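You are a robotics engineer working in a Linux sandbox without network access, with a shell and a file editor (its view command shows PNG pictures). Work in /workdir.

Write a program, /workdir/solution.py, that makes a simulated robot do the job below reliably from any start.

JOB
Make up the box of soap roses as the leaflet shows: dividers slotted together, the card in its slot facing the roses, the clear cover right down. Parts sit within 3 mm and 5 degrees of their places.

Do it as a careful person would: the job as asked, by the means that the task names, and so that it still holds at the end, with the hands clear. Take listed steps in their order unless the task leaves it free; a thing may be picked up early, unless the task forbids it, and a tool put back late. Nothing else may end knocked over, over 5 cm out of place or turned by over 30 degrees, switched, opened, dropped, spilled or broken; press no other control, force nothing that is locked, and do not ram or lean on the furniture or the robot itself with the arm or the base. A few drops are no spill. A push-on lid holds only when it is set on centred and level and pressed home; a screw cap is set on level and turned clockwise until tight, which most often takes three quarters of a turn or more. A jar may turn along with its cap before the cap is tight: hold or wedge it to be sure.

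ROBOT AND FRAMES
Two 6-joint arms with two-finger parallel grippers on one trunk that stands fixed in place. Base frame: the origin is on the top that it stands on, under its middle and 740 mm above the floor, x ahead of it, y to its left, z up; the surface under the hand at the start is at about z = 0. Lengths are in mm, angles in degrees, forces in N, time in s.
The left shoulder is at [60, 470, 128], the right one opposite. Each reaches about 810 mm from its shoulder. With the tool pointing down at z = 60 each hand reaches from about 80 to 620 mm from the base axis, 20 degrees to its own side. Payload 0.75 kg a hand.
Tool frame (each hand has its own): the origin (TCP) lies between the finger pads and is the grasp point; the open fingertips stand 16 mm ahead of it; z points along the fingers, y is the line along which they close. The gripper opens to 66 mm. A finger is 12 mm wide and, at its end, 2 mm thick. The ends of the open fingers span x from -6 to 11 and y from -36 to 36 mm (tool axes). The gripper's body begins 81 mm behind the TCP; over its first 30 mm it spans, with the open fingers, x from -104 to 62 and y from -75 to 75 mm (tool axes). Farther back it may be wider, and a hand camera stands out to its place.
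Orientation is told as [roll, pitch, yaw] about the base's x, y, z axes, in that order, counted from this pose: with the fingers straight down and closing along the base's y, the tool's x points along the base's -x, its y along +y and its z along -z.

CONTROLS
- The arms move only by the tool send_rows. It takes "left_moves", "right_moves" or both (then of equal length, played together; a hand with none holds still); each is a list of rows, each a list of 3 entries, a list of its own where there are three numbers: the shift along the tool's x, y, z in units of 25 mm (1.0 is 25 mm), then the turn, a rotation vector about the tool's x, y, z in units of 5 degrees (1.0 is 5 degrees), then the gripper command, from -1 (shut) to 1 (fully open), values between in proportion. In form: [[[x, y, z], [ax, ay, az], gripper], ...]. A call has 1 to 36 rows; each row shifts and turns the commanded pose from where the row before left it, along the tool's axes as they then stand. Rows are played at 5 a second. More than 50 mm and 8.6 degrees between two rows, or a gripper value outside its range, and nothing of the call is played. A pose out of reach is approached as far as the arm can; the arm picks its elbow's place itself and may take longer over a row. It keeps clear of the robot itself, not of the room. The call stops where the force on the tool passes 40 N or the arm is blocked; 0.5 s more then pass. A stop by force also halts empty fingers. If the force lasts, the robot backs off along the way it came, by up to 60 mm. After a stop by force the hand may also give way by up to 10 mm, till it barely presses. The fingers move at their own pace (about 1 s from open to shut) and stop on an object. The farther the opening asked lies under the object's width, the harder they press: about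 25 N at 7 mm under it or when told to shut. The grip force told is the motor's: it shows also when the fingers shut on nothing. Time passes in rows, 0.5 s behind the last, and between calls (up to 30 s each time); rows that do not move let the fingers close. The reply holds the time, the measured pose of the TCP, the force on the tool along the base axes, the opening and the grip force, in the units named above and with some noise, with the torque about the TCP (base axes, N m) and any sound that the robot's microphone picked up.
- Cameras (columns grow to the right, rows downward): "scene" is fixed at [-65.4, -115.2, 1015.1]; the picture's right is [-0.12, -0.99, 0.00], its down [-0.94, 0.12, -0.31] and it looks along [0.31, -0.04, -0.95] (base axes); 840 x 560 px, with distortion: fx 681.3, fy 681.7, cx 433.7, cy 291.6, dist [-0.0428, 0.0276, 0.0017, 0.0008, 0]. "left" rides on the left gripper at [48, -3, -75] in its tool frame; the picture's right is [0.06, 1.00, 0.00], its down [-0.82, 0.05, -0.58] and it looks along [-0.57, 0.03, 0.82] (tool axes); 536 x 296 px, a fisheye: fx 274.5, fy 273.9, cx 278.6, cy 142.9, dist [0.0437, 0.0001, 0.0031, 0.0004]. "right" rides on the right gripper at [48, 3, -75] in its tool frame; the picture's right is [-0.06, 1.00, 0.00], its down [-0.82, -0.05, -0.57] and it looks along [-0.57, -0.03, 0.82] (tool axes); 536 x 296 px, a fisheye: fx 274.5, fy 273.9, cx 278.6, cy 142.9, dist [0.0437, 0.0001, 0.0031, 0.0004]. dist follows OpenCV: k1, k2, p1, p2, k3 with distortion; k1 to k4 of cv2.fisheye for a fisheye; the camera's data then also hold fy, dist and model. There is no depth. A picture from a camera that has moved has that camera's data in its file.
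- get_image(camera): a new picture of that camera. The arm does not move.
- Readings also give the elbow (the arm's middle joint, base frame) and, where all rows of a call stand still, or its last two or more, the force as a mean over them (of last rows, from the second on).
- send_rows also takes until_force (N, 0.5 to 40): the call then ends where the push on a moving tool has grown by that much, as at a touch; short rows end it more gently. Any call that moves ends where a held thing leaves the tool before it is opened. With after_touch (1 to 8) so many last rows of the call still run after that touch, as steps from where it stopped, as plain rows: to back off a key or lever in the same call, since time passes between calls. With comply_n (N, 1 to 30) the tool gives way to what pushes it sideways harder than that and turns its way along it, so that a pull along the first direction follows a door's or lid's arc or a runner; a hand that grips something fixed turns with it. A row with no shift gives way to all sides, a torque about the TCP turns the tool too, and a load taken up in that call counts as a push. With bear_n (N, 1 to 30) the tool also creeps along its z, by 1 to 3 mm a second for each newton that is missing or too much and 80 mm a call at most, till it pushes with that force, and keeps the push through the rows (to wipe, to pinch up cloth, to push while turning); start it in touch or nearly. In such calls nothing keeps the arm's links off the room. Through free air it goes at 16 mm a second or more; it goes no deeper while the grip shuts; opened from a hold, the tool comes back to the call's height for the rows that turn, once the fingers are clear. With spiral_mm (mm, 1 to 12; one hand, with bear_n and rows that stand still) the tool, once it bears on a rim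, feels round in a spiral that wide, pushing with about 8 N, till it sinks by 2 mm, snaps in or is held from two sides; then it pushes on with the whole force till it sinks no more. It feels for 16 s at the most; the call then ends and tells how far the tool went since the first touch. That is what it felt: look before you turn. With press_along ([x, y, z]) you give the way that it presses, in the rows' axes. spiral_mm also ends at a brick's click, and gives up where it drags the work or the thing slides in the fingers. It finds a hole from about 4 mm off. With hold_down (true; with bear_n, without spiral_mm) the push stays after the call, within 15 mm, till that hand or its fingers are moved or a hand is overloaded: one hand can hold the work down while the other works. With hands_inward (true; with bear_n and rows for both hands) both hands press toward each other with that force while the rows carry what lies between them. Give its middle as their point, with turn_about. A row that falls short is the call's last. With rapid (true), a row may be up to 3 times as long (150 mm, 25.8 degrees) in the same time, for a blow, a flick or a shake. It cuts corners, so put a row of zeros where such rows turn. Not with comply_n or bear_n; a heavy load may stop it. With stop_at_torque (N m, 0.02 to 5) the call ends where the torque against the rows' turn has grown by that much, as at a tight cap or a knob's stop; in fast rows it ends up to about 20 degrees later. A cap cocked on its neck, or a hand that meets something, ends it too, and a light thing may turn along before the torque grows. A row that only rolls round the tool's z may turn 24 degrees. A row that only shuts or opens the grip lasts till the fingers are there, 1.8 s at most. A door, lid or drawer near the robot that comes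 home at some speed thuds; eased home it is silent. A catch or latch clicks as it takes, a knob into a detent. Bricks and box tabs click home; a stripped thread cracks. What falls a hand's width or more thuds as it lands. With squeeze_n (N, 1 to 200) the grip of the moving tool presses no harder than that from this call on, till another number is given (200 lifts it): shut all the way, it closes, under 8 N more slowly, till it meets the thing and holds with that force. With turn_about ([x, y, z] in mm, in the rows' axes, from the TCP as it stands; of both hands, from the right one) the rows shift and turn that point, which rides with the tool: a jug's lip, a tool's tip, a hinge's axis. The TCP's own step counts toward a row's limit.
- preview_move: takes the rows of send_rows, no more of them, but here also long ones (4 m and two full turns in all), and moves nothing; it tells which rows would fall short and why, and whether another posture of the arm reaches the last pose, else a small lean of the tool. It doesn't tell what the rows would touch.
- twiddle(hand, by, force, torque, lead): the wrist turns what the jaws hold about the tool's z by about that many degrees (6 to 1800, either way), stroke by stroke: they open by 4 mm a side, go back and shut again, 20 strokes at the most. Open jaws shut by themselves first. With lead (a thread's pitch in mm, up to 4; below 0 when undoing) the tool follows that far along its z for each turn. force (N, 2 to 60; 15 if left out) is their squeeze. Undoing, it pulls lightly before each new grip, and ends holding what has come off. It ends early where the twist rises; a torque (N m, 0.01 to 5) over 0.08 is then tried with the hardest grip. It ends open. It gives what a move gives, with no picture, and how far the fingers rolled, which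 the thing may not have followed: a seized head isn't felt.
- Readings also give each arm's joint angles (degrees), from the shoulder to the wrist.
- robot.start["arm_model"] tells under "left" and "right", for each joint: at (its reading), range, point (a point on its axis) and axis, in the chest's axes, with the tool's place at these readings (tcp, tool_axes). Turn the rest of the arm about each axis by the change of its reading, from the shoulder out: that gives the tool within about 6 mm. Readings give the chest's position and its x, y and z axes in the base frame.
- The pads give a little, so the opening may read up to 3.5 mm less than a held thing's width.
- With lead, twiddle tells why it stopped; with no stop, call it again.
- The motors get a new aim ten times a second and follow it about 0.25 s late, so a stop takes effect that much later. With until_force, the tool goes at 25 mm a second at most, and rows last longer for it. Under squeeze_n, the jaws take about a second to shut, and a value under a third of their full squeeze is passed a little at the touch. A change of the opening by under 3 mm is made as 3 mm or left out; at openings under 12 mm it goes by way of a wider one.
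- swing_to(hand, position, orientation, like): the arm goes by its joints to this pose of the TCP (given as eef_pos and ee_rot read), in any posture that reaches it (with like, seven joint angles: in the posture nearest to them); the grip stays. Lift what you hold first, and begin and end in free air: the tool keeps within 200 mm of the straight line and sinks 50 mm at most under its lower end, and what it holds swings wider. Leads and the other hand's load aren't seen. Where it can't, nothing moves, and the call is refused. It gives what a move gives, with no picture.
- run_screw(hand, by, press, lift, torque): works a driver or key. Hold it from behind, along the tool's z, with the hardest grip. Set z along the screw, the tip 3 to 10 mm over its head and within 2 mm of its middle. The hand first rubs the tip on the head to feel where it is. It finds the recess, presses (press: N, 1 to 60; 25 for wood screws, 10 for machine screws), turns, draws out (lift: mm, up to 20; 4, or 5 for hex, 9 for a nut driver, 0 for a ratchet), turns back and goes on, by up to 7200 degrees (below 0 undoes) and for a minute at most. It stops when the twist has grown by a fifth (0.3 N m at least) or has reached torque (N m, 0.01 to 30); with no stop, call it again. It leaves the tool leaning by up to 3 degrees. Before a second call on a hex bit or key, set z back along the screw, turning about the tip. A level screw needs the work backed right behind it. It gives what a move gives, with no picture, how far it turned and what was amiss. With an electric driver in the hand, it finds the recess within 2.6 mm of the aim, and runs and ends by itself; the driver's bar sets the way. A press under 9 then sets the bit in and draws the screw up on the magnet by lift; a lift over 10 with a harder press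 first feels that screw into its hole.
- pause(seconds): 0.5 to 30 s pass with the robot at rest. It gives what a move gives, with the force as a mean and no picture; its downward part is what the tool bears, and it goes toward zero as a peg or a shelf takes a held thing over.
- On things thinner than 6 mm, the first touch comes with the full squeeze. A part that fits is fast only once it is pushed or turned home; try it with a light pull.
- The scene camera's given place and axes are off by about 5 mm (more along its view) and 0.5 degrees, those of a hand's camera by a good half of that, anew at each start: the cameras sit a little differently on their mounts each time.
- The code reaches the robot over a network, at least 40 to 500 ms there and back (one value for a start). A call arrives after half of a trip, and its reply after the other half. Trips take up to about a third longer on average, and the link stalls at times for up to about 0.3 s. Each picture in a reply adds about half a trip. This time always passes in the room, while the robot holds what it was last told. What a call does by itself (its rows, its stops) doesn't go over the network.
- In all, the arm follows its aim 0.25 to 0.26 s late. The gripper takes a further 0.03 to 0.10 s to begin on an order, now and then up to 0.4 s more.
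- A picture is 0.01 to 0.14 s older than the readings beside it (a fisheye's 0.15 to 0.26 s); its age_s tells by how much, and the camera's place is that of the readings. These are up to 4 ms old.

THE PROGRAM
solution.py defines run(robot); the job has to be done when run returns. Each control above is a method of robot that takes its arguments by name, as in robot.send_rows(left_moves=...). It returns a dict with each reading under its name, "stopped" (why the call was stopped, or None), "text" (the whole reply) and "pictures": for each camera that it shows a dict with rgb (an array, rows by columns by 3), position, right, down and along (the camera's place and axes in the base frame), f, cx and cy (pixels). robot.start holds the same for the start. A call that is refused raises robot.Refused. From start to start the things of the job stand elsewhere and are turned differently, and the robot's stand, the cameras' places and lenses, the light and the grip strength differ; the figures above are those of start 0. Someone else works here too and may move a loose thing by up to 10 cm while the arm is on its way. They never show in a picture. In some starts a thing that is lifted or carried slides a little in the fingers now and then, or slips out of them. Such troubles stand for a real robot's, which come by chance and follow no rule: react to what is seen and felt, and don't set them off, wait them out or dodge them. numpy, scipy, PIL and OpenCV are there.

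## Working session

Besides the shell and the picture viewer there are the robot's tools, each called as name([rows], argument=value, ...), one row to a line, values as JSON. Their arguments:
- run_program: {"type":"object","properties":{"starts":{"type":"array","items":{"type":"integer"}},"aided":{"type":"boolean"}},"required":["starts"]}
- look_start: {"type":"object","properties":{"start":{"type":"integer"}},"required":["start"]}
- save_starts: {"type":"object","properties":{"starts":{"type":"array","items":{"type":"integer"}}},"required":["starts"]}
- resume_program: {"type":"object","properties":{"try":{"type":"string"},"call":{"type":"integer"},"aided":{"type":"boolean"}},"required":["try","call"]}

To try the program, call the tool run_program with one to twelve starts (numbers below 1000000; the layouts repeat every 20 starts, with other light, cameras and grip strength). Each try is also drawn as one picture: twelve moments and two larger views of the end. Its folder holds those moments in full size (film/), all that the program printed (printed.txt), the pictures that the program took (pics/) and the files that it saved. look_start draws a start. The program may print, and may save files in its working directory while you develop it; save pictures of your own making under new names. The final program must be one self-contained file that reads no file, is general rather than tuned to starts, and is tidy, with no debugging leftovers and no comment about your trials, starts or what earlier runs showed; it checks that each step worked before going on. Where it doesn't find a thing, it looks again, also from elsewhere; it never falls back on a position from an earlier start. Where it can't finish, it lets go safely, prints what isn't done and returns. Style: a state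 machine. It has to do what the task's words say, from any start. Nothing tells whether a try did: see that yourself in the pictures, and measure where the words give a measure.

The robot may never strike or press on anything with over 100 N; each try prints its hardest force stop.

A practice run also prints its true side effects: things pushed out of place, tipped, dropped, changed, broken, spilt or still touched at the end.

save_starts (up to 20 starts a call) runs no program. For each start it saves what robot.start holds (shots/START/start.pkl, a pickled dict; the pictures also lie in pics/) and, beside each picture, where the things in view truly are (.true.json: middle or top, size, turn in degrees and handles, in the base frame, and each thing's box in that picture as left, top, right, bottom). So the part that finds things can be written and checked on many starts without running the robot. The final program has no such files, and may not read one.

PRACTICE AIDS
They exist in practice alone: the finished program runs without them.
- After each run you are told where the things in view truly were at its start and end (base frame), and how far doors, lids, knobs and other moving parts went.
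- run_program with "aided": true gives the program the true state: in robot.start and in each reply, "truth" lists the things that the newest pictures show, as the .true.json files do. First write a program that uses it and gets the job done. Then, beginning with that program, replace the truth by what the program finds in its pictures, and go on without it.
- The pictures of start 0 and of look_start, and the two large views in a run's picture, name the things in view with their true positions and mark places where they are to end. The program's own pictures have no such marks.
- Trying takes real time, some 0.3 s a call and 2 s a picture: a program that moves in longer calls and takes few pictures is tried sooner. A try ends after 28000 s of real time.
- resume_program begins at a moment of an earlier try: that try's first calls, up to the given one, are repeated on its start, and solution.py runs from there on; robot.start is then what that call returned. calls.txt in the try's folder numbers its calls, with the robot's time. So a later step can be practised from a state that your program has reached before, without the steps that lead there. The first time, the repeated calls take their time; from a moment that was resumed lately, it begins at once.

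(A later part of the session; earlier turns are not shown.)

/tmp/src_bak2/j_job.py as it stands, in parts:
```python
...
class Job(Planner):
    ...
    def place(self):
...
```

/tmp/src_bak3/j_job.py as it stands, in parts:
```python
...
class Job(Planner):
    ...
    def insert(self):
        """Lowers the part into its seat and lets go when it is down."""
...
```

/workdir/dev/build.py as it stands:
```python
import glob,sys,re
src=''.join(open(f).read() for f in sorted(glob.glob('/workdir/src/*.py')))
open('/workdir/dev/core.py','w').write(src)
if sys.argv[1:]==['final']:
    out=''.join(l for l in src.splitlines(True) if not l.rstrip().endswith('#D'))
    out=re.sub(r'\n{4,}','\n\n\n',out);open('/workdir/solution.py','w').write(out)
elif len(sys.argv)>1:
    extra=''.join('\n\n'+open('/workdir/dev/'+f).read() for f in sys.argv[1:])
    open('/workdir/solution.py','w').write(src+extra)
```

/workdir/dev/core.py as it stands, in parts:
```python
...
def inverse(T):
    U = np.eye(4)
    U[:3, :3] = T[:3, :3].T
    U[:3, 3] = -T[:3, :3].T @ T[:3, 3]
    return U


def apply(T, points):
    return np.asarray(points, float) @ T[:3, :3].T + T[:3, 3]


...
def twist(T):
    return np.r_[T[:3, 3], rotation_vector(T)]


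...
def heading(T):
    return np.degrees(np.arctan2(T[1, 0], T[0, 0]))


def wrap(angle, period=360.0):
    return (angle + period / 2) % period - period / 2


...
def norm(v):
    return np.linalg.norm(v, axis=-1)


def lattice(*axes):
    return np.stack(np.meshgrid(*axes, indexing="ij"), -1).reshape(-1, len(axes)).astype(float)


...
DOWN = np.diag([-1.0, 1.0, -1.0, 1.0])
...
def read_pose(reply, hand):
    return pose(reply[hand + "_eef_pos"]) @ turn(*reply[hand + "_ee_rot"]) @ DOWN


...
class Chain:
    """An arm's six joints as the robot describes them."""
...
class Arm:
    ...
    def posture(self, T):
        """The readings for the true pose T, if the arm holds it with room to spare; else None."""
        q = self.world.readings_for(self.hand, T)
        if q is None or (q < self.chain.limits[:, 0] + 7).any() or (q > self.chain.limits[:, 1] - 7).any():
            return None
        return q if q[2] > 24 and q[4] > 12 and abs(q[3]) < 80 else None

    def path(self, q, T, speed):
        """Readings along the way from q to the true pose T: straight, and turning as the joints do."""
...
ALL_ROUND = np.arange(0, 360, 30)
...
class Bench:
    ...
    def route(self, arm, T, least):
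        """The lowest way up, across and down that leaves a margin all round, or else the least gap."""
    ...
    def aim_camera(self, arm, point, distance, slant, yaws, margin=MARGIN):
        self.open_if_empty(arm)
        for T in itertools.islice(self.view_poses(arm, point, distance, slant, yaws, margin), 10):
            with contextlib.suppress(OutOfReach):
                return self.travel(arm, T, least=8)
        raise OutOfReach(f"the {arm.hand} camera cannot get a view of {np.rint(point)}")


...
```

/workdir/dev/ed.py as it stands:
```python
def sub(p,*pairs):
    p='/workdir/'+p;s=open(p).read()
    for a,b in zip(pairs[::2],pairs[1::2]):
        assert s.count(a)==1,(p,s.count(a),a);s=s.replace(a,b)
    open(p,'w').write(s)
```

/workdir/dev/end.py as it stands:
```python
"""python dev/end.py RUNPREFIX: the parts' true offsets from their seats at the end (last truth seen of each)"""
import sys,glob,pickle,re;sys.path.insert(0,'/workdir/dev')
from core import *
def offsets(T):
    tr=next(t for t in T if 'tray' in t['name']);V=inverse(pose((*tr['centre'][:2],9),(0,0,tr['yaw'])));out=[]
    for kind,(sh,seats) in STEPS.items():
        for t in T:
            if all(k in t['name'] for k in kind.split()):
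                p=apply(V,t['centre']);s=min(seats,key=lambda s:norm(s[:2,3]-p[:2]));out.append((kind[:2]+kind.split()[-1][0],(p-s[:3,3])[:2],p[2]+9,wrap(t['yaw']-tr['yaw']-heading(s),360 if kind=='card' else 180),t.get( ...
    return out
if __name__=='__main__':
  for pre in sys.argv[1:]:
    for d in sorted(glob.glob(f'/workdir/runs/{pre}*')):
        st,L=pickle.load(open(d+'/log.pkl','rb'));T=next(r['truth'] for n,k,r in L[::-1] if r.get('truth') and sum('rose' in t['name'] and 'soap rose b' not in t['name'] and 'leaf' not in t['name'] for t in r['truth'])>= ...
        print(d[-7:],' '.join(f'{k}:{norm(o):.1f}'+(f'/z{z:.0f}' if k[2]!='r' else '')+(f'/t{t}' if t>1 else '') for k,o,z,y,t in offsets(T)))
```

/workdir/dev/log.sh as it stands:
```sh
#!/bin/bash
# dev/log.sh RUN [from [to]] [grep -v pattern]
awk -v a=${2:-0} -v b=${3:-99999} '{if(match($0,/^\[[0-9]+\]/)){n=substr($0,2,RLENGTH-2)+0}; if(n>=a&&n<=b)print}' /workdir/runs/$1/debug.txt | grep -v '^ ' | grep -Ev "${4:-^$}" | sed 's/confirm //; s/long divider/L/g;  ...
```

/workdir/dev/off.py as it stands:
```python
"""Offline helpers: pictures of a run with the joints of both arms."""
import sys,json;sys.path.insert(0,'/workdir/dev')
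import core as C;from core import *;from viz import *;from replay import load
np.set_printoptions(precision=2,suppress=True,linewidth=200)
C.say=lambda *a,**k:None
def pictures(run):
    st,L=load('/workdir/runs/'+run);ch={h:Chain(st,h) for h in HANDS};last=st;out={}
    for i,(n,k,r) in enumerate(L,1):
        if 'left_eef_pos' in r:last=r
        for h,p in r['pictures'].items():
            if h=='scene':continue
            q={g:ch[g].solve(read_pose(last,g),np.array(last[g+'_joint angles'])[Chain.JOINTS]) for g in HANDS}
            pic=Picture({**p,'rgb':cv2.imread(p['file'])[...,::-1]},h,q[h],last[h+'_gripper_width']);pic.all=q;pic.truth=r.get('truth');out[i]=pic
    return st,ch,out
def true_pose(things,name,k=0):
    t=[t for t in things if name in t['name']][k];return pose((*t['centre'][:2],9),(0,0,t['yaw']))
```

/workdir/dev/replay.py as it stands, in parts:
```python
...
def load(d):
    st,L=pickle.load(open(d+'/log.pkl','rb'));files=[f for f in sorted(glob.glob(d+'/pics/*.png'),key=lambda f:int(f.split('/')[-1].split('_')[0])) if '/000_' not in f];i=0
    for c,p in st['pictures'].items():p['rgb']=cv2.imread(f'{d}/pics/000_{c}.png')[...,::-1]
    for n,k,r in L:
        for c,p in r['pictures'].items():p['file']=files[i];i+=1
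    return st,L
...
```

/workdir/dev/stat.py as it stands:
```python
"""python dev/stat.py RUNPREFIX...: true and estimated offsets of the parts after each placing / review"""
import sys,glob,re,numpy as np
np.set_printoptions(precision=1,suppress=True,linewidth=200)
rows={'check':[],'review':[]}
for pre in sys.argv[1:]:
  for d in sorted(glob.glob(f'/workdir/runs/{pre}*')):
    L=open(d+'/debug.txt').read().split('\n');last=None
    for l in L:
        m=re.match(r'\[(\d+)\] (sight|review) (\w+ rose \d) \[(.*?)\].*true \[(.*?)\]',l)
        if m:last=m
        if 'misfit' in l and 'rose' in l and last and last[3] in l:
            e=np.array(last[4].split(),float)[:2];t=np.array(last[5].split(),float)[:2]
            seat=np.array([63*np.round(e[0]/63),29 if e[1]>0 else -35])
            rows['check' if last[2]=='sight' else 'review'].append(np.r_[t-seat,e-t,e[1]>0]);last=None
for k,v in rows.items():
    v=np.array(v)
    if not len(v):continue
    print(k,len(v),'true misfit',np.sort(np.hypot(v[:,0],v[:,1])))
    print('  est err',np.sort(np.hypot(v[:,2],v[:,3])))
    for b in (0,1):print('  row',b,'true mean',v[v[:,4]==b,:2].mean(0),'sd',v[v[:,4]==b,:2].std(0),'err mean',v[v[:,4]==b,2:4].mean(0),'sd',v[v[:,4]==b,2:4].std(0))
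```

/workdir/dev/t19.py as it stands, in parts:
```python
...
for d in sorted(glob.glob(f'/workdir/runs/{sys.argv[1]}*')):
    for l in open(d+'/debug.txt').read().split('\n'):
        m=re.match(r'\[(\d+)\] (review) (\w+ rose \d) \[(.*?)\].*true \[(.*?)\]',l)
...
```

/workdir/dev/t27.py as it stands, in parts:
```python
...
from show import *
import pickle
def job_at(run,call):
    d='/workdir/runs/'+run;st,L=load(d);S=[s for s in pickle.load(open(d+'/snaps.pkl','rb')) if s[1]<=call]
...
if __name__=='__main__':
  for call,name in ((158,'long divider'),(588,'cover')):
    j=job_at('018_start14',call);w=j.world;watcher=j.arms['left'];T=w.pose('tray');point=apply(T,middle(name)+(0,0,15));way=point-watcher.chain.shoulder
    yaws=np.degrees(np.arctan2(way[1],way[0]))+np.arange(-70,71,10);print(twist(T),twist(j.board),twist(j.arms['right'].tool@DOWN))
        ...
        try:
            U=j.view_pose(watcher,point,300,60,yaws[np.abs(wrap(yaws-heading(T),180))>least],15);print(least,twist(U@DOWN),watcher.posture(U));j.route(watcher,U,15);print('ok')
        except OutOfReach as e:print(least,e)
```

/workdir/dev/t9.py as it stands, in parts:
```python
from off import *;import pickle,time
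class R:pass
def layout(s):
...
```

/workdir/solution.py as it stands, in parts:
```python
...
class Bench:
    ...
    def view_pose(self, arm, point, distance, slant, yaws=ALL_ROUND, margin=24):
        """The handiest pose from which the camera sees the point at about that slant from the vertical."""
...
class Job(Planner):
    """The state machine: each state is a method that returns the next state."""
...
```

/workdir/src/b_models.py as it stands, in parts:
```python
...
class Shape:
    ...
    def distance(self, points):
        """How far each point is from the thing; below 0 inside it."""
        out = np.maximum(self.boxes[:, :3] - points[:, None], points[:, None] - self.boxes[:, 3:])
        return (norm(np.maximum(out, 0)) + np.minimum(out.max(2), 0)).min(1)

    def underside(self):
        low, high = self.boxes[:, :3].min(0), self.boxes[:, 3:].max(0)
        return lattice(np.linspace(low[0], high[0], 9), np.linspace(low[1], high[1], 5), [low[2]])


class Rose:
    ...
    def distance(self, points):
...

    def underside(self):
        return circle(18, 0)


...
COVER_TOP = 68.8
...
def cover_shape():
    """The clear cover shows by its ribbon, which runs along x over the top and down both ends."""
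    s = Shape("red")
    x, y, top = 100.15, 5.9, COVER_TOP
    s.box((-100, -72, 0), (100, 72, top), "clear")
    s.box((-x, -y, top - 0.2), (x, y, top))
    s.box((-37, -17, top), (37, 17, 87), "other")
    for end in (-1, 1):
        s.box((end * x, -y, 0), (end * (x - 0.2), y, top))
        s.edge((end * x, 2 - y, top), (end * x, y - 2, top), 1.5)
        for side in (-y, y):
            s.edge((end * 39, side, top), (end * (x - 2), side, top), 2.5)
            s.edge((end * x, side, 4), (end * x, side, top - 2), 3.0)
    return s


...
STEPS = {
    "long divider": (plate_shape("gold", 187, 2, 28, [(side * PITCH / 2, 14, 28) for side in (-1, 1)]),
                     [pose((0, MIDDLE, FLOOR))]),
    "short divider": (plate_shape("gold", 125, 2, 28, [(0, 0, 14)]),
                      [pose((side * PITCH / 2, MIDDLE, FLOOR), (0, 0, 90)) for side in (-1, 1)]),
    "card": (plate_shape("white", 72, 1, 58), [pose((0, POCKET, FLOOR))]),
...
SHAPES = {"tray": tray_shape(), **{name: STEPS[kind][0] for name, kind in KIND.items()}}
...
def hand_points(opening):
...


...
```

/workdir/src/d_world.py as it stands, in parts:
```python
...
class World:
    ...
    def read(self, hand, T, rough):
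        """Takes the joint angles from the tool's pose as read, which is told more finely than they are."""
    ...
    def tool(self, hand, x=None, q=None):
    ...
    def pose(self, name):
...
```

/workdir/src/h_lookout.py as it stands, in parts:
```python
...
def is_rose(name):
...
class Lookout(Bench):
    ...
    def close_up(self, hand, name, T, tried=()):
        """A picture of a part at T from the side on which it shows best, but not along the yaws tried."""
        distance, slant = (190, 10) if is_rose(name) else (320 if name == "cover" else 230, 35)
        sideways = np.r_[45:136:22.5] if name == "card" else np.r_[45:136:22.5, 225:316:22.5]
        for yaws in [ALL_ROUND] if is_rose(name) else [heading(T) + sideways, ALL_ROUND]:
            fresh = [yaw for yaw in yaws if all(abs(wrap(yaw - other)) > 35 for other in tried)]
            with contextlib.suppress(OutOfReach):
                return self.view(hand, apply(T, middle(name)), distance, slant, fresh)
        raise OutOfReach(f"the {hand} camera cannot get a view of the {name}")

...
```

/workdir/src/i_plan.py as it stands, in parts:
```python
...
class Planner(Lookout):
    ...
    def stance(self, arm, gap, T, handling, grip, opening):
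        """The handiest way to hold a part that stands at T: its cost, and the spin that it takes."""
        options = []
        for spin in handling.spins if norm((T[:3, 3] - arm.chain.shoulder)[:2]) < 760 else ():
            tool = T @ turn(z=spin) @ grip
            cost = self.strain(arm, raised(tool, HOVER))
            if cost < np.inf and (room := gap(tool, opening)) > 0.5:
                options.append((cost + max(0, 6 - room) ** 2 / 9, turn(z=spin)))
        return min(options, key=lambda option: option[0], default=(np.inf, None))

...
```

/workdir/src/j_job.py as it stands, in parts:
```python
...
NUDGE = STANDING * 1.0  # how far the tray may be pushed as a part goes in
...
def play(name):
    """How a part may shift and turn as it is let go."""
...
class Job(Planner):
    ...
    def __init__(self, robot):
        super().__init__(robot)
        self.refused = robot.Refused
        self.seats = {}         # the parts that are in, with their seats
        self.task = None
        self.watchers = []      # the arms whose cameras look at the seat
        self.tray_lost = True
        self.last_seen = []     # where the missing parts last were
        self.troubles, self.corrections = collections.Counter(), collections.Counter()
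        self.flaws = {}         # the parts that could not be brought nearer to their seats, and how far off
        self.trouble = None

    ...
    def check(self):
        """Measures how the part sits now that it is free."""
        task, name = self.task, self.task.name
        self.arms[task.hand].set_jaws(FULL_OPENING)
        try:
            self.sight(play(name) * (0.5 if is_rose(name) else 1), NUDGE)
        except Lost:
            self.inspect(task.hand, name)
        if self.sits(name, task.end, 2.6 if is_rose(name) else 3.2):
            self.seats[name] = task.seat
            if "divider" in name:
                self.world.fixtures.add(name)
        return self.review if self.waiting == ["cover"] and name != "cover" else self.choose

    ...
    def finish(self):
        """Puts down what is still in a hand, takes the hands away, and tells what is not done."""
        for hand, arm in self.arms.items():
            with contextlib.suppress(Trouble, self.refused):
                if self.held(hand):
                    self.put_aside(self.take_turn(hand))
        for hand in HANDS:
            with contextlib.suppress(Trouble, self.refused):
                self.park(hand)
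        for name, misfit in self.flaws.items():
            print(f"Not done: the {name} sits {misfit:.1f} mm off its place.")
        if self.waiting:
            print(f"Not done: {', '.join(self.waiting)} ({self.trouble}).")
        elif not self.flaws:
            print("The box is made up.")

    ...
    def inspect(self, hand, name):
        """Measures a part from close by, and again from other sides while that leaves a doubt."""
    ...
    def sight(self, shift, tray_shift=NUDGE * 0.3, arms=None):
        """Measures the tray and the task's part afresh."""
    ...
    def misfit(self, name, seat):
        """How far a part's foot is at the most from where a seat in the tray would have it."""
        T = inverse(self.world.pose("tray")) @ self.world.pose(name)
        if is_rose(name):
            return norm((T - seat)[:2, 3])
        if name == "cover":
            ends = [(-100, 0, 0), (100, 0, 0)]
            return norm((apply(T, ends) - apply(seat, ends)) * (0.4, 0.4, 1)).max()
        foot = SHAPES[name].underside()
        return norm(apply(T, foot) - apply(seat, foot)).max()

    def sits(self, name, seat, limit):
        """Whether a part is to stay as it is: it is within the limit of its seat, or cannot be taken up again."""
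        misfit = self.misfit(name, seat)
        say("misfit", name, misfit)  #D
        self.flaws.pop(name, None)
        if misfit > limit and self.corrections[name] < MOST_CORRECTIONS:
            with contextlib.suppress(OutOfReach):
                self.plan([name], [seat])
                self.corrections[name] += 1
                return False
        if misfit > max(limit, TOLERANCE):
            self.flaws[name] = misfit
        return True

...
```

```bash
cd /workdir && export OMP_NUM_THREADS=1 OPENBLAS_NUM_THREADS=1 && python - <<'E'
import sys,re;sys.path.insert(0,'/workdir/dev')
from end import *
for d in sorted(glob.glob('/workdir/runs/018*')):
    st,L=pickle.load(open(d+'/log.pkl','rb'));txt=open(d+'/debug.txt').read();k0=int(re.findall(r'\[(\d+)\] misfit card',txt)[-1]);last=None;out=[]
    states=[(int(a),b) for a,b in re.findall(r'\[(\d+)\] == (\w+)',txt)];plans=[(int(a),b) for a,b in re.findall(r'\[(\d+)\] plan \S+ (.*?\])',txt)]
    for k,(n,kw,r) in enumerate(L,1):
        T=r.get('truth') or []
        c=[t for t in T if 'card' in t['name']];tr=[t for t in T if 'tray' in t['name']]
        if k<k0 or not c or not tr:continue
        v=(c[0]['tilt'],*np.subtract(c[0]['centre'],tr[0]['centre']))
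        if last is None or abs(v[0]-last[0])>0:out.append(f"{k}:t{v[0]}"+(f"({[b for a,b in states if a<k][-1]} {[b for a,b in plans if a<k][-1]})" if last else ''))
        last=v
    print(d[-7:],' '.join(out))
E
```

```text
_start1 189:t0
start11 164:t0 435:t4(set_in purple rose 1 [ 0. 29.])
start12 213:t0
start13 175:t2 233:t0(set_in pink rose 1 [63. 29.]) 234:t2(set_in pink rose 1 [63. 29.])
start14 314:t0
start15 184:t2 562:t0(line_up cover [0. 0.])
start17 210:t0
_start2 171:t0 389:t4(set_in purple rose 1 [ 0. 29.])
_start4 168:t0
_start6 177:t0
_start7 233:t1 256:t0(set_in pink rose 2 [-63.  29.])
_start9 178:t2
```

```bash
cd /workdir && export OMP_NUM_THREADS=1 OPENBLAS_NUM_THREADS=1 && python dev/build.py && dev/log.sh 018_start11 412 440 "confirm|tray|V1 True"; cat > dev/t28.py <<'E'
import sys,re,glob;sys.path.insert(0,'/workdir/dev')
from t27 import *
for d in sorted(glob.glob('/workdir/runs/018*')):
    run=d.split('/')[-1];txt=open(d+'/debug.txt').read();st,L=load(d)
    for m in re.finditer(r'\[(\d+)\] release (purple rose \d) \[\s*(\S+)\s+(\S+)',txt):
        if abs(float(m[3]))<10:
            k=int(m[1]);j=job_at(run,k);w=j.world;name=m[2];hand=w.holders[name];out=[]
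            for kk in range(k-3,k+4):
                r=L[kk-1][2];w.read(hand,read_pose(r,hand),np.array(r[hand+'_joint angles'])[Chain.JOINTS]);P=hand_points(r[hand+'_gripper_width']);Q=apply(inverse(w.pose('card'))@w.tool(hand),P);dd=SHAPES['card'].distance(Q)
                out.append(f'{dd.min():.1f}')
                if kk==k:U=inverse(w.pose('tray'))@w.tool(hand)@DOWN;where=P[dd.argmin()].round(),Q[dd.argmin()].round()
            print(run[9:],k,hand,round(heading(U)),'lean',round(np.degrees(np.arcsin(U[2,0]))),out,*where)
E
python dev/t28.py
```

```text
[418] down 9 [0.1 0.9 0.8]
[419] down 0 [1.6 0.2 -1.8]
[421] at grip [-1.73 -0.25 -2.87 -0.41 0.03 0.2 ]
[422] shut 45.2 [-1.7 0.18 -2.46 -0.32 -0.07 0.2 ]
[424] == carry
[426] == line_up
[429] down 31 [0.5 0.2 -2. ]
[429] == set_in
[430] down 22 [0.4 0.2 0.8]
[431] down 13 [-0.2 0.5 0.1]
[432] down 5 [-0.1 0.9 0.7]
[434] down 0 [1. -0.1 -0.4]
[437] == check
[439] misfit V1 0.95
[439] == review
1 434 right 135 lean 24 ['10.5', '8.7', '7.0', '6.1', '4.0', '5.4', '12.8'] [-15. -39. -20.] [27. -6. 60.]
11 434 right -60 lean 0 ['5.5', '2.3', '2.9', '1.1', '0.4', '2.5', '15.2'] [ 16.  42. -25.] [30. -1. 59.]
12 454 right -60 lean 0 ['11.5', '8.0', '5.5', '4.0', '2.2', '5.4', '17.7'] [ 15.  40. -22.] [27. -4. 60.]
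13 387 right 45 lean 24 ['9.5', '7.6', '6.4', '5.4', '2.5', '7.6', '25.4'] [-14.  38. -17.] [-24.  -6.  59.]
14 534 right 135 lean 24 ['11.6', '9.1', '6.8', '4.9', '3.0', '5.0', '14.4'] [-15. -39. -20.] [25. -5. 60.]
15 402 right -60 lean 0 ['12.2', '8.9', '7.9', '7.2', '5.3', '11.0', '27.0'] [ 15.  39. -20.] [28. -7. 61.]
17 430 right 135 lean 24 ['12.7', '10.5', '8.4', '7.2', '5.3', '9.4', '24.1'] [-15. -39. -20.] [26. -8. 59.]
2 388 right -120 lean 0 ['4.3', '4.2', '2.9', '1.7', '0.4', '4.1', '15.8'] [ 16. -42. -25.] [-31.  -2.  59.]
4 388 right -120 lean 0 ['8.9', '5.6', '5.2', '4.1', '2.5', '6.2', '18.7'] [ 15. -41. -22.] [-29.  -4.  60.]
6 402 right 135 lean 25 ['8.7', '9.3', '8.9', '7.8', '4.6', '7.7', '30.2'] [-13. -37. -14.] [23. -8. 59.]
7 436 right 135 lean 24 ['12.5', '10.8', '9.1', '7.1', '4.7', '7.6', '25.8'] [-15. -39. -20.] [26. -7. 60.]
9 390 right -120 lean 0 ['11.1', '7.1', '4.5', '2.7', '1.0', '4.2', '15.8'] [ 15. -41. -22.] [-29.  -3.  58.]
```

```bash
cd /workdir && export OMP_NUM_THREADS=1 OPENBLAS_NUM_THREADS=1 && dev/log.sh 018_start2 140 171 "==|down|at grip|shut"; dev/log.sh 018_start13 145 175 "==|down|at grip|shut|tray True";  python dev/show.py 018_start2 s1.5 c2 156 171
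```

```text
[140] tray True 400/437 116/137 284/301
[140] S1 True 145/146 18/18 127/128
[140] sight S1 [-32.4 -2. 24.5] 89.4 r1.0 p0.5 true [-31.3 -2.6 24. ] -90 t0
[140] misfit S1 2.04
[140] plan 0.0 card [0. 64.] right [0. 0. 43. 0. -0. 180.] True
[143] card True 88/102 31/32 57/70
[145] card True 55/66 1/4 54/62
[145] before grip card [150. 198.6 28.8] 13.4 r2.8 p-0.1 true [152.9 196.8 29. ] 15 t3
[151] card True 42/46 0/3 42/43
[151] lifted card [149.6 199.1 49.9] 14.0 r-0.5 p-0.2 true [152.9 196.8 50. ] 14 t1
[153] tray True 88/97 6/7 82/90
[153] card True 40/43 3/3 37/40
[153] sight card [1. 64.8 89.1] -0.4 r0.6 p-0.2 true [3.4 64.8 90. ] 0 t1
[156] tray True 82/90 6/7 76/82
[156] card True 45/45 3/3 42/42
[156] sight card [0.1 63.5 73.4] 0.3 r-0.1 p0.5 true [2.7 63.5 74. ] 0 t0
[162] tray True 80/90 6/7 74/83
[162] card True 34/35 3/3 31/32
[162] sight card [-0.9 63.6 54.7] -0.0 r0.1 p-0.0 true [1.7 63.3 55. ] 0 t0
[166] tray True 58/74 7/7 51/67
[166] card True 33/33 3/3 30/30
[166] sight card [-1.4 63.8 39.9] 0.2 r-0.1 p0.0 true [1.5 64.3 40. ] 0 t1
[171] tray True 138/148 32/36 105/111
[171] card True 39/39 3/3 36/36
[171] sight card [-0.4 63.4 38.6] -0.2 r-0.1 p0.8 true [1.5 64.3 39. ] 0 t0
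[171] misfit card 1.83
[171] plan 0.27 P1 [63. 29.] right [0. 0. 22. 0. 0. 0.] True
[150] card True 28/43 0/3 28/40
[150] lifted card [194. 165.1 52.7] 0.1 r-0.5 p0.2 true [195.9 165.3 51. ] 0 t0
[154] card True 100/125 34/37 66/88
[154] sight card [3.3 65.9 86.4] -0.8 r0.8 p-1.1 true [4.3 65.9 83. ] -1 t1
[157] card True 103/123 30/37 73/86
[157] sight card [0.2 64.2 73.7] 0.2 r0.3 p-0.0 true [1.2 64. 70. ] 0 t0
[162] card True 31/48 22/28 9/20
[162] sight card [0.2 64. 54.3] -0.4 r-0.0 p-0.2 true [1.2 64. 51. ] 0 t1
[169] card True 53/63 16/22 37/41
[169] sight card [-0.7 65.8 39.4] 0.3 r0.3 p0.6 true [0.3 65. 39. ] 0 t1
[175] card True 82/94 17/25 65/69
[175] sight card [-1.9 63.8 39.9] 1.2 r3.1 p0.2 true [0.2 64. 39. ] 0 t2
[175] misfit card 2.95
[175] plan 0.58 P2 [0. -35.] right [0. 0. 22. 0. 0. 0.] True
```

View /workdir/dev/a.png

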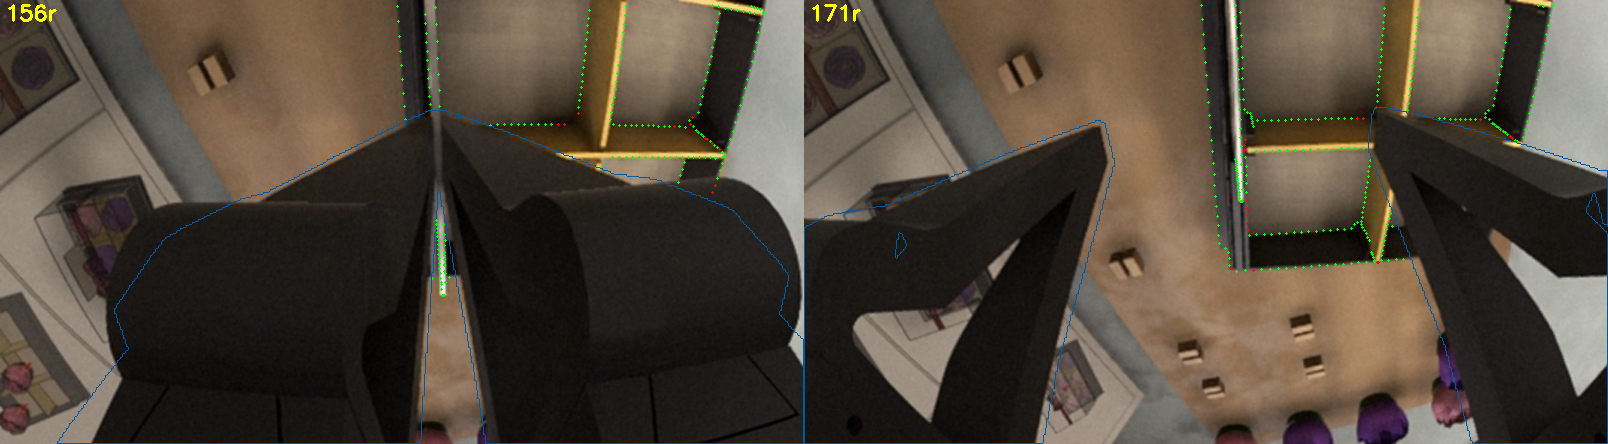

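```bash
cd /workdir && export OMP_NUM_THREADS=1 OPENBLAS_NUM_THREADS=1 && python - <<'E'
import sys;sys.path.insert(0,'dev')
from ed import sub
sub('src/h_lookout.py','''        sideways = np.r_[45:136:22.5] if name == "card" else np.r_[45:136:22.5, 225:316:22.5]
        for yaws in [ALL_ROUND] if is_rose(name) else [heading(T) + sideways, ALL_ROUND]:
''','''        front = heading(T) + np.r_[45:136:22.5]
        sides = [front] * (name == "card") + [np.r_[front, front + 180]] * (not is_rose(name))
        for yaws in sides + [ALL_ROUND]:
''')
sub('src/i_plan.py','max(0, 6 - room) ** 2 / 9','max(0, 7 - room) ** 2 / 7')
sub('src/j_job.py','''        try:
            self.sight(play(name) * (0.5 if is_rose(name) else 1), NUDGE)
        except Lost:
            self.inspect(task.hand, name)
''','''        try:
            self.sight(play(name) * (0.5 if is_rose(name) else 1), NUDGE)
            sure = name != "card"
        except Lost:
            sure = False
        if not sure:
            self.inspect(task.hand, name)
''','''        """Measures how the part sits now that it is free."""''','''        """Measures how the part sits now that it is free; the card has to be seen face on for that."""''',
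'''        """How far a part's foot is at the most from where a seat in the tray would have it."""
        T = inverse(self.world.pose("tray")) @ self.world.pose(name)
        if is_rose(name):
            return norm((T - seat)[:2, 3])
        if name == "cover":
            ends = [(-100, 0, 0), (100, 0, 0)]
            return norm((apply(T, ends) - apply(seat, ends)) * (0.4, 0.4, 1)).max()
        foot = SHAPES[name].underside()
        return norm(apply(T, foot) - apply(seat, foot)).max()
''','''        """How far a part's ends are from a seat in the tray; the ways in which it is not guided count most."""
        T = inverse(self.world.pose("tray")) @ self.world.pose(name)
        if is_rose(name):
            return norm((T - seat)[:2, 3])
        ends = lattice((-SHAPES[name].length / 2, SHAPES[name].length / 2), [0], [29 * (name == "card")])
        weights = {"cover": (0.4, 0.4, 1), "card": (1.8, 0.7, 1)}.get(name, 1)
        return norm((apply(T, ends) - apply(seat, ends)) * weights).max()
''','''        self.flaws = {}         # the parts that could not be brought nearer to their seats, and how far off
''','''        self.flaws = set()      # the parts that could not be brought near enough to their seats
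''','''        for name, misfit in self.flaws.items():
            print(f"Not done: the {name} sits {misfit:.1f} mm off its place.")
''','''        for name in self.flaws:
            print(f"Not done: the {name} does not sit exactly in its place.")
''','self.flaws.pop(name, None)','self.flaws.discard(name)','self.flaws[name] = misfit','self.flaws.add(name)')
sub('src/b_models.py','''    x, y, top = 100.15, 5.9, COVER_TOP
''','''    x, y, top, s.length = 100.15, 5.9, COVER_TOP, 200
''')
sub('dev/t27.py','''U=j.view_pose(watcher,point,300,60,yaws[np.abs(wrap(yaws-heading(T),180))>least],15);print(least,twist(U@DOWN),watcher.posture(U));j.route(watcher,U,15);print('ok')''','''t=time.time();j.aim_camera(watcher,point,300,60,yaws[np.abs(wrap(yaws-heading(T),180))>least],15);print(least,twist(watcher.tool@DOWN),time.time()-t);break''','import pickle\n','import pickle,time\n',"((158,'long divider'),(588,'cover'))","((158,'long divider'),(588,'cover'),(153,'card'))","job_at('018_start14',call)","job_at('018_start2' if name=='card' else '018_start14',call)","T=w.pose('tray');point","T=w.pose('tray')@STEPS[name][1][0];point")
E
python dev/build.py && python dev/t27.py
```

```text
[ 284.07 -206.67   19.48    0.02   -0.     27.04] [ 459.36 -171.89    9.01    0.      0.    -89.45] [ 286.9  -205.31  102.34    0.35   -0.45   27.39]
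30 [201.64 -47.8  166.18 -17.2  -28.82 -59.99] 1.7008373737335205
[ 282.73 -205.42   18.99    0.06    0.03   25.53] [ 459.36 -171.89    9.01    0.      0.    -89.45] [ 281.31 -203.81  187.11   -0.66    0.14   25.52]
30 [200.54 -46.5  200.68 -17.22 -28.81 -60.05] 0.8271067142486572
[ 321.66 -147.58   19.55    0.04   -0.04 -103.2 ] [ 414.78 -110.2     9.      0.      0.    -88.15] [ 322.53 -146.19  125.81    0.02   -0.39   76.75]
30 [151.33 -92.68 175.94  -4.76 -31.76 -16.61] 1.6458158493041992
```

```bash
cd /workdir && cat > dev/x_force.py <<'E'
plain_misfit,plain_sits=Job.misfit,Job.sits
def sits(s,name,seat,limit):
    if name in('card','long divider','short divider 2','cover') and not s.corrections[name]:limit=-1
    return plain_sits(s,name,seat,limit)
Job.sits=sits
E
python dev/build.py rec.py x_force.py && python -c "import ast;ast.parse(open('solution.py').read())"
```

```text
(no output)
```

run_program(starts=[18,19,34], aided=true)

```text
start 18: the program ran to its end; ended at 1183 s after 639 calls; force stops 0; side effects: none; picture: runs/019_start18/film.png
truly, at the start (base frame, mm): gift tray middle [327.0, -168.0, 27.0], turned -93.0 degrees; long divider middle [456.0, -137.0, 23.0], turned -90.0 degrees; short divider middle [412.0, 14.0, 23.0], turned 0.0 degrees; short divider middle [413.0, 64.0, 23.0], turned 0.0 degrees; pink soap rose middle [257.0, 15.0, 30.0], turned -90.0 degrees; purple soap rose middle [258.0, 85.0, 29.0], turned -40.0 degrees; pink soap rose middle [258.0, 155.0, 30.0], turned 10.0 degrees; purple soap rose middle [328.0, 154.0, 29.0], turned 60.0 degrees; pink soap rose middle [463.0, 153.0, 30.0], turned 110.0 degrees; purple soap rose middle [396.0, 154.0, 29.0], turned 160.0 degrees; message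 card middle [453.0, -352.0, 38.0], turned -90.0 degrees; clear cover middle [324.0, -371.0, 52.0], turned 0.0 degrees; soap rose board middle [351.0, -136.0, 9.0], turned -90.0 degrees; soap rose leaflet middle [613.0, -113.0, 133.0], turned -90.0 degrees; kraft stock box middle [688.0, 254.0, 23.0], turned -88.0 degrees
truly, at the end (base frame, mm): gift tray middle [336.0, -164.0, 27.0], turned -93.0 degrees; long divider middle [333.0, -164.0, 33.0], turned 87.0 degrees; short divider middle [331.0, -195.0, 33.0], turned -3.0 degrees; short divider middle [335.0, -133.0, 33.0], turned -2.0 degrees; pink soap rose middle [363.0, -229.0, 40.0], turned -138.0 degrees; purple soap rose middle [298.0, -226.0, 39.0], turned -74.0 degrees; pink soap rose middle [367.0, -103.0, 40.0], turned 52.0 degrees; purple soap rose middle [364.0, -166.0, 39.0], turned -154.0 degrees; pink soap rose middle [300.0, -163.0, 40.0], turned 59.0 degrees; purple soap rose middle [305.0, -100.0, 39.0], turned -66.0 degrees; message card middle [400.0, -168.0, 48.0], turned -92.0 degrees; clear cover middle [336.0, -163.0, 62.0], turned -92.0 degrees; soap rose board middle [351.0, -137.0, 9.0], turned -90.0 degrees
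The box is made up.

start 19: the program ran to its end; ended at 1373 s after 643 calls; force stops 0; side effects: none; picture: runs/019_start19/film.png
truly, at the start (base frame, mm): gift tray middle [298.0, -150.0, 27.0], turned -90.0 degrees; long divider middle [445.0, -150.0, 23.0], turned -90.0 degrees; short divider middle [400.0, 0.0, 23.0], turned 0.0 degrees; short divider middle [400.0, 50.0, 23.0], turned 0.0 degrees; pink soap rose middle [245.0, 0.0, 30.0], turned -90.0 degrees; purple soap rose middle [245.0, 70.0, 29.0], turned -40.0 degrees; pink soap rose middle [245.0, 140.0, 30.0], turned 10.0 degrees; purple soap rose middle [315.0, 140.0, 29.0], turned 60.0 degrees; pink soap rose middle [450.0, 140.0, 30.0], turned 110.0 degrees; purple soap rose middle [383.0, 140.0, 29.0], turned 160.0 degrees; message card middle [444.0, -365.0, 38.0], turned -90.0 degrees; clear cover middle [294.0, -470.0, 52.0], turned -124.0 degrees; soap rose board middle [340.0, -150.0, 9.0], turned -90.0 degrees; soap rose leaflet middle [620.0, -220.0, 133.0], turned -90.0 degrees; kraft stock box middle [688.0, 204.0, 23.0], turned -88.0 degrees; kraft stock box middle [688.0, 296.0, 23.0], turned -94.0 degrees
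truly, at the end (base frame, mm): gift tray middle [302.0, -145.0, 27.0], turned -90.0 degrees; long divider middle [299.0, -145.0, 33.0], turned -90.0 degrees; short divider middle [299.0, -114.0, 33.0], turned 0.0 degrees; short divider middle [299.0, -177.0, 33.0], turned 0.0 degrees; pink soap rose middle [267.0, -145.0, 40.0], turned -135.0 degrees; purple soap rose middle [266.0, -208.0, 39.0], turned -41.0 degrees; pink soap rose middle [330.0, -81.0, 40.0], turned 57.0 degrees; purple soap rose middle [331.0, -144.0, 39.0], turned -150.0 degrees; pink soap rose middle [331.0, -209.0, 40.0], turned -117.0 degrees; purple soap rose middle [266.0, -83.0, 39.0], turned 120.0 degrees; message card middle [366.0, -146.0, 48.0], turned -89.0 degrees; clear cover middle [302.0, -146.0, 62.0], turned 91.0 degrees; soap rose board middle [340.0, -151.0, 9.0], turned -90.0 degrees
The box is made up.

start 34: the program ran to its end; ended at 1319 s after 649 calls; force stops 0; side effects: none; picture: runs/019_start34/film.png
truly, at the start (base frame, mm): gift tray middle [282.0, -201.0, 27.0], turned 27.0 degrees; long divider middle [458.0, -168.0, 23.0], turned -89.0 degrees; short divider middle [411.0, -18.0, 23.0], turned 1.0 degrees; short divider middle [410.0, 32.0, 23.0], turned 1.0 degrees; pink soap rose middle [256.0, -20.0, 30.0], turned -89.0 degrees; purple soap rose middle [255.0, 50.0, 29.0], turned -39.0 degrees; pink soap rose middle [254.0, 120.0, 30.0], turned 11.0 degrees; purple soap rose middle [324.0, 121.0, 29.0], turned 61.0 degrees; pink soap rose middle [460.0, 137.0, 30.0], turned 7.0 degrees; purple soap rose middle [392.0, 121.0, 29.0], turned 161.0 degrees; message card middle [459.0, -383.0, 38.0], turned -89.0 degrees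; clear cover middle [331.0, -404.0, 52.0], turned 1.0 degrees; soap rose board middle [353.0, -169.0, 9.0], turned -89.0 degrees; soap rose leaflet middle [611.0, -131.0, 133.0], turned -90.0 degrees
truly, at the end (base frame, mm): gift tray middle [287.0, -200.0, 27.0], turned 27.0 degrees; long divider middle [288.0, -203.0, 33.0], turned -153.0 degrees; short divider middle [317.0, -189.0, 33.0], turned 117.0 degrees; short divider middle [261.0, -217.0, 33.0], turned -63.0 degrees; pink soap rose middle [330.0, -147.0, 39.0], turned -16.0 degrees; purple soap rose middle [359.0, -203.0, 39.0], turned 107.0 degrees; pink soap rose middle [219.0, -204.0, 39.0], turned 177.0 degrees; purple soap rose middle [275.0, -175.0, 39.0], turned 163.0 degrees; pink soap rose middle [304.0, -230.0, 40.0], turned -10.0 degrees; purple soap rose middle [247.0, -261.0, 39.0], turned -126.0 degrees; message card middle [260.0, -143.0, 48.0], turned 27.0 degrees; clear cover middle [288.0, -200.0, 62.0], turned 27.0 degrees; soap rose board middle [353.0, -169.0, 9.0], turned -89.0 degrees
The box is made up.
```

```bash
cd /workdir && export OMP_NUM_THREADS=1 OPENBLAS_NUM_THREADS=1; python dev/end.py 019; python dev/stat.py 019; cat > dev/brief.sh <<'E'
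#!/bin/bash
# failed confirms, troubles and corrections of a run
for d in /workdir/runs/$1*; do echo "${d##*/}: $(grep -E 'confirm .* (False|None)|!!|Traceback|STOP|sound' $d/debug.txt | grep -v 'tray None' | sed 's/confirm //; s/long divider/L/g; s/short divider /S/g; s/pink rose /P/g; s/purple rose /V/g; s/is not where it should be/LOST/' | tr '\n' ';' | cut -c1-${2:-900}) MISFITS $(grep misfit $d/debug.txt | sed 's/.*misfit //; s/long divider/L/g; s/short divider /S/g; s/pink rose /P/g; s/purple rose /V/g' | awk '$2>2{printf "%s:%.1f ",$1,$2}')"; done
E
chmod +x dev/brief.sh; dev/brief.sh 019; cat > dev/traymove.py <<'E'
import sys,re,glob,pickle,numpy as np
for d in sorted(glob.glob(f'/workdir/runs/{sys.argv[1]}*')):
    st,L=pickle.load(open(d+'/log.pkl','rb'));txt=open(d+'/debug.txt').read();last=None;out=[]
    states=[(int(a),b) for a,b in re.findall(r'\[(\d+)\] == (\w+)',txt)];plans=[(int(a),b) for a,b in re.findall(r'\[(\d+)\] plan \S+ (.*?) \[',txt)]
    for k,(n,kw,r) in enumerate(L,1):
        tr=[t for t in r.get('truth') or [] if 'tray' in t['name']]
        if not tr:continue
        v=np.r_[tr[0]['centre'],tr[0]['yaw']]
        if last is None:last=v
        if np.abs(v-last).max()>1.5:out.append(f"{k}:{(v-last).astype(int)}({[b for a,b in states if a<k][-1]} {[b for a,b in plans if a<k][-1]})");last=v
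    print(d[-11:],' '.join(out))
E
python dev/traymove.py 019
```

```text
start18 lod:0.2/z33 shd:0.5/z33 shd:0.7/z33 cac:0.7/z48 pir:1.5 pir:1.3 pir:1.3 pur:1.0 pur:1.1 pur:1.0 coc:1.0/z62
start19 lod:0.0/z33 shd:0.5/z33 shd:0.5/z33 cac:1.0/z48 pir:0.0 pir:1.4 pir:1.0 pur:1.0 pur:1.0 pur:1.4 coc:1.0/z62
start34 lod:0.5/z33 shd:0.8/z33 shd:0.7/z33 cac:2.1/z48/t2 pir:1.4 pir:1.8 pir:1.6 pur:0.4 pur:1.4 pur:1.2 coc:1.0/z62
check 18 true misfit [0.  0.2 0.2 0.4 0.5 1.  1.  1.  1.  1.  1.2 1.4 1.4 1.5 1.5 1.6 1.8 2.2]
  est err [0.  0.2 0.5 0.5 0.6 0.8 0.8 0.9 0.9 1.  1.  1.  1.1 1.1 1.2 1.3 1.3 1.6]
  row 0 true mean [-0.  -0.1] sd [0.7 0.8] err mean [-0.  -0.2] sd [0.7 0.7]
  row 1 true mean [ 0.  -0.7] sd [0.7 0.9] err mean [-0.3  0.5] sd [0.3 0.7]
review 18 true misfit [0.  0.5 0.7 0.8 1.  1.  1.  1.  1.  1.1 1.2 1.3 1.4 1.4 1.5 1.6 1.8 2.8]
  est err [0.3 0.5 0.5 0.5 0.5 0.6 0.6 0.7 0.7 0.8 0.8 0.9 0.9 1.  1.1 1.2 1.6 2.1]
  row 0 true mean [-0.1 -0.4] sd [0.9 0.9] err mean [0.1 0. ] sd [1.  0.5]
  row 1 true mean [ 0.  -0.9] sd [0.7 0.6] err mean [-0.2  0.6] sd [0.3 0.5]
019_start18: [216] card None 38/73 3/3 35/70;[216] card None 40/74 3/3 37/71 x4;[222] card None 21/44 0/3 21/41;[253] card None 15/44 0/3 15/41; MISFITS S2:2.4 card:6.7 cover:2.0 
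019_start19: [151] !! the S2 LOST; MISFITS card:2.1 
019_start34: [75] L None 30/60 0/3 30/57;[355] P1 False 0/60 0/29 0/31;[355] P1 False 0/60 0/29 0/31 x4;[355] !! the P1 LOST;[604] cover None 87/118 5/28 82/90;[604] cover None 88/134 3/34 85/100 x4;[609] cover None 8/11 5/5 3/6;[609] cover None 8/11 5/5 3/6 x4; MISFITS 
019_start18 54:[2 0 0 0](slide_in long divider) 86:[2 2 0 0](slide_in long divider) 124:[2 0 0 0](slide_in short divider 2) 203:[2 0 0 0](slide_in short divider 1) 590:[1 2 0 0](slide_in cover)
019_start19 126:[2 2 0 0](slide_in short divider 1) 129:[ 2  1  0 -1](slide_in short divider 1) 590:[0 2 0 1](slide_in cover)
019_start34 88:[-2  0  0  0](slide_in long divider) 144:[2 1 0 0](pick short divider 2) 162:[2 1 0 0](slide_in short divider 2) 281:[ 2 -2  0  0](slide_in card) 587:[2 1 0 0](slide_in cover)
```

```bash
cd /workdir && export OMP_NUM_THREADS=1 OPENBLAS_NUM_THREADS=1 && dev/log.sh 019_start18 40 60; dev/log.sh 019_start18 205 275 "==|tray True"; dev/log.sh 019_start19 140 165 "tray True"
```

```text
[42] tray True 266/280 106/113 160/167
[42] L True 200/203 18/19 182/184
[42] sight L [0.2 -3.5 70.2] 0.4 r0.6 p0.4 true [0.2 -3. 70. ] 1 t1
[42] == line_up
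[45] tray True 284/296 97/105 187/191
[45] L True 191/200 17/19 174/181
[45] sight L [0.2 -3.6 58.9] 0.1 r0.3 p-0.0 true [0.2 -3. 58. ] 0 t1
[46] down 28.5 [-0.3 0.9 0.1]
[48] == slide_in
[49] down 23.5 [0.6 -0.3 1.1]
[50] down 18.6 [-0. 0.2 1.3]
[51] down 13.7 [0.1 0.4 1.1]
[52] tray True 170/199 72/77 98/122
[52] L True 99/101 13/13 86/88
[52] sight L [0.2 -3.3 39.1] 0.1 r0.7 p0.4 true [0.2 -3. 39. ] 0 t0
[53] down 8.8 [-0.7 -1.2 -0.2]
[54] down 3.9 [0.9 0.6 1.3]
[55] down -1 [1.2 -0.1 0.9]
[57] tray True 273/292 94/102 179/190
[57] L True 184/189 8/9 176/180
[57] sight L [-0.2 -3.6 24.6] 0.1 r-0.6 p0.5 true [1.2 -3.9 24. ] 0 t0
[60] == check
[205] S1 True 87/98 5/9 82/89
[205] sight S1 [-31.4 -3.3 24.5] -89.5 r0.5 p-0.7 true [-31.9 -2.7 25. ] -90 t1
[211] S1 True 118/123 13/13 105/110
[211] sight S1 [-31.8 -3.6 24.7] -89.9 r0.7 p0.2 true [-31.9 -2.7 24. ] -90 t0
[211] misfit S1 0.85
[211] plan 1.27 card [0. 64.] right [0. 0. 43. 0. 0. 0.] True
[214] card True 90/97 54/56 36/41
[216] card None 38/73 3/3 35/70
[216] card None 40/74 3/3 37/71 x4
[216] before grip card [180.1 124.7 29.1] 2.9 r2.2 p0.0 true [179.6 127.6 29. ] 3 t3
[218] down 9 [0.5 0.3 0.8]
[219] down 0 [0.8 -0.1 -0.1]
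[219] at grip [0.83 -0.08 -0.12 -0.27 -0.39 -0.04]
[220] shut 0.1 [0.47 -0.11 -1.02 -0.38 -0.48 -0.03]
[222] card None 21/44 0/3 21/41
[222] lifted card [179.8 126.5 54. ] 2.9 r0.7 p-0.3 true [179.6 127.6 54. ] 3 t1
[226] card True 127/151 65/72 62/79
[226] sight card [-1.1 65.6 85.8] -0.6 r-0.9 p0.4 true [-0.4 65.1 86. ] 0 t0
[230] card True 115/137 59/68 56/69
[230] sight card [0.3 64.2 72.2] -0.4 r0.2 p-0.6 true [0.6 64.1 72. ] 0 t1
[231] down 28.5 [-0.1 0.1 -0.4]
[232] down 23.5 [-0.9 -0.1 -1.2]
[233] down 18.6 [0. 0. 0.6]
[234] down 13.7 [0.2 0.2 0.1]
[235] card True 72/74 54/55 18/19
[235] sight card [-0.2 64. 53.9] -0.4 r0.1 p-0.3 true [0.6 64.1 54. ] 1 t1
[236] down 8.8 [-0. 0.1 -1. ]
[237] down 3.9 [0. 0.3 0.2]
[238] down -1 [0.3 -0.2 0.7]
[240] card True 67/96 39/39 28/57
[240] sight card [1.2 64.4 39.5] 0.1 r0.3 p-1.2 true [0.6 64.1 39. ] 1 t1
[246] card True 114/126 42/51 72/75
[246] sight card [1.1 65. 45.6] 0.8 r1.4 p-0.8 true [0.6 64.1 39. ] 1 t0
[249] card True 60/64 20/24 40/40
[249] misfit card 6.73
[249] plan 0.0 card [0. 64.] right [0. 0. 43. 0. 0. 0.] True
[249] plan 0.0 card [0. 64.] right [0. 0. 43. 0. 0. 0.] True
[251] card True 61/64 21/24 40/40
[253] card None 15/44 0/3 15/41
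[253] card True 37/39 3/3 34/36 x4
[253] before grip card [-2.2 63.4 45.4] 1.5 r1.4 p-0.9 true [0.6 64.1 39. ] 1 t0
[255] down 9 [-0.5 -0.3 -0.3]
[256] down 0 [1.1 -0.6 -0.4]
[256] at grip [1.13 -0.65 -0.35 -0.17 -0.08 -0.45]
[257] shut 0.1 [0.66 -0.38 -0.56 0.04 0.1 -0.64]
[259] card True 32/41 0/3 32/38
[259] lifted card [-1.3 65.1 70. ] 0.9 r-0.3 p-0.4 true [1.6 65.2 63. ] 0 t0
[263] card True 161/172 68/72 93/100
[263] sight card [1.2 64.8 81.9] -0.7 r0.4 p0.3 true [1.6 65.2 82. ] -1 t0
[266] card True 152/173 64/71 88/102
[266] sight card [0.8 64.8 74.6] -0.0 r0.1 p0.2 true [0.6 65.1 74. ] 0 t0
[267] down 28.5 [-0.2 -0.2 0.4]
[268] down 23.5 [-0.6 1. -0.7]
[269] down 18.6 [-0.6 0.7 -0.1]
[270] down 13.7 [0.1 0.8 -0.3]
[271] card True 80/80 59/59 21/21
[271] sight card [-1.1 63.4 53.6] -0.5 r0.2 p-0.8 true [-0.4 64.1 53. ] 0 t0
[272] down 8.8 [-0.7 1. 0.8]
[273] down 3.9 [-0. 0.6 -0.3]
[274] down -1 [0.1 0.2 1.4]
[141] S2 True 88/100 18/18 70/82
[143] S2 True 97/100 3/3 94/97
[143] before grip S2 [-199.4 97.6 14. ] -89.3 r-1.3 p0.0 true [-198.7 94.5 14. ] -89 t0
[146] down 9 [0.5 -1.2 -1.5]
[147] down 0 [0.5 -0.8 -2.3]
[147] at grip [0.47 -0.77 -2.33 -0.23 0.17 -0.16]
[148] shut 15.7 [-0.53 -0.6 -3.73 -0.33 0.17 -0.11]
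[151] !! the S2 is not where it should be
[151] == recover
[152] == search
[157] search S2 1.0 [402.79 46.94 -0.43] [3. -3.]
[157] == choose
[157] plan 4.8 S2 [31.5 -3. ] right [-40. 0. 15.5 0. -20. 0. ] True
[157] == pick
[160] S2 True 87/99 17/17 70/82
[162] S2 True 95/97 3/3 92/94
[162] before grip S2 [-199.3 97.1 14. ] -89.3 r-1.4 p0.0 true [-198.7 94.5 14. ] -89 t0
```

```bash
cd /workdir && export OMP_NUM_THREADS=1 OPENBLAS_NUM_THREADS=1 && python dev/show.py 019_start18 s2.5 c3 240:268:110:240:150 246:268:110:240:150 249:268:110:240:150 253:268:110:240:150
```

```text
(no output)
```

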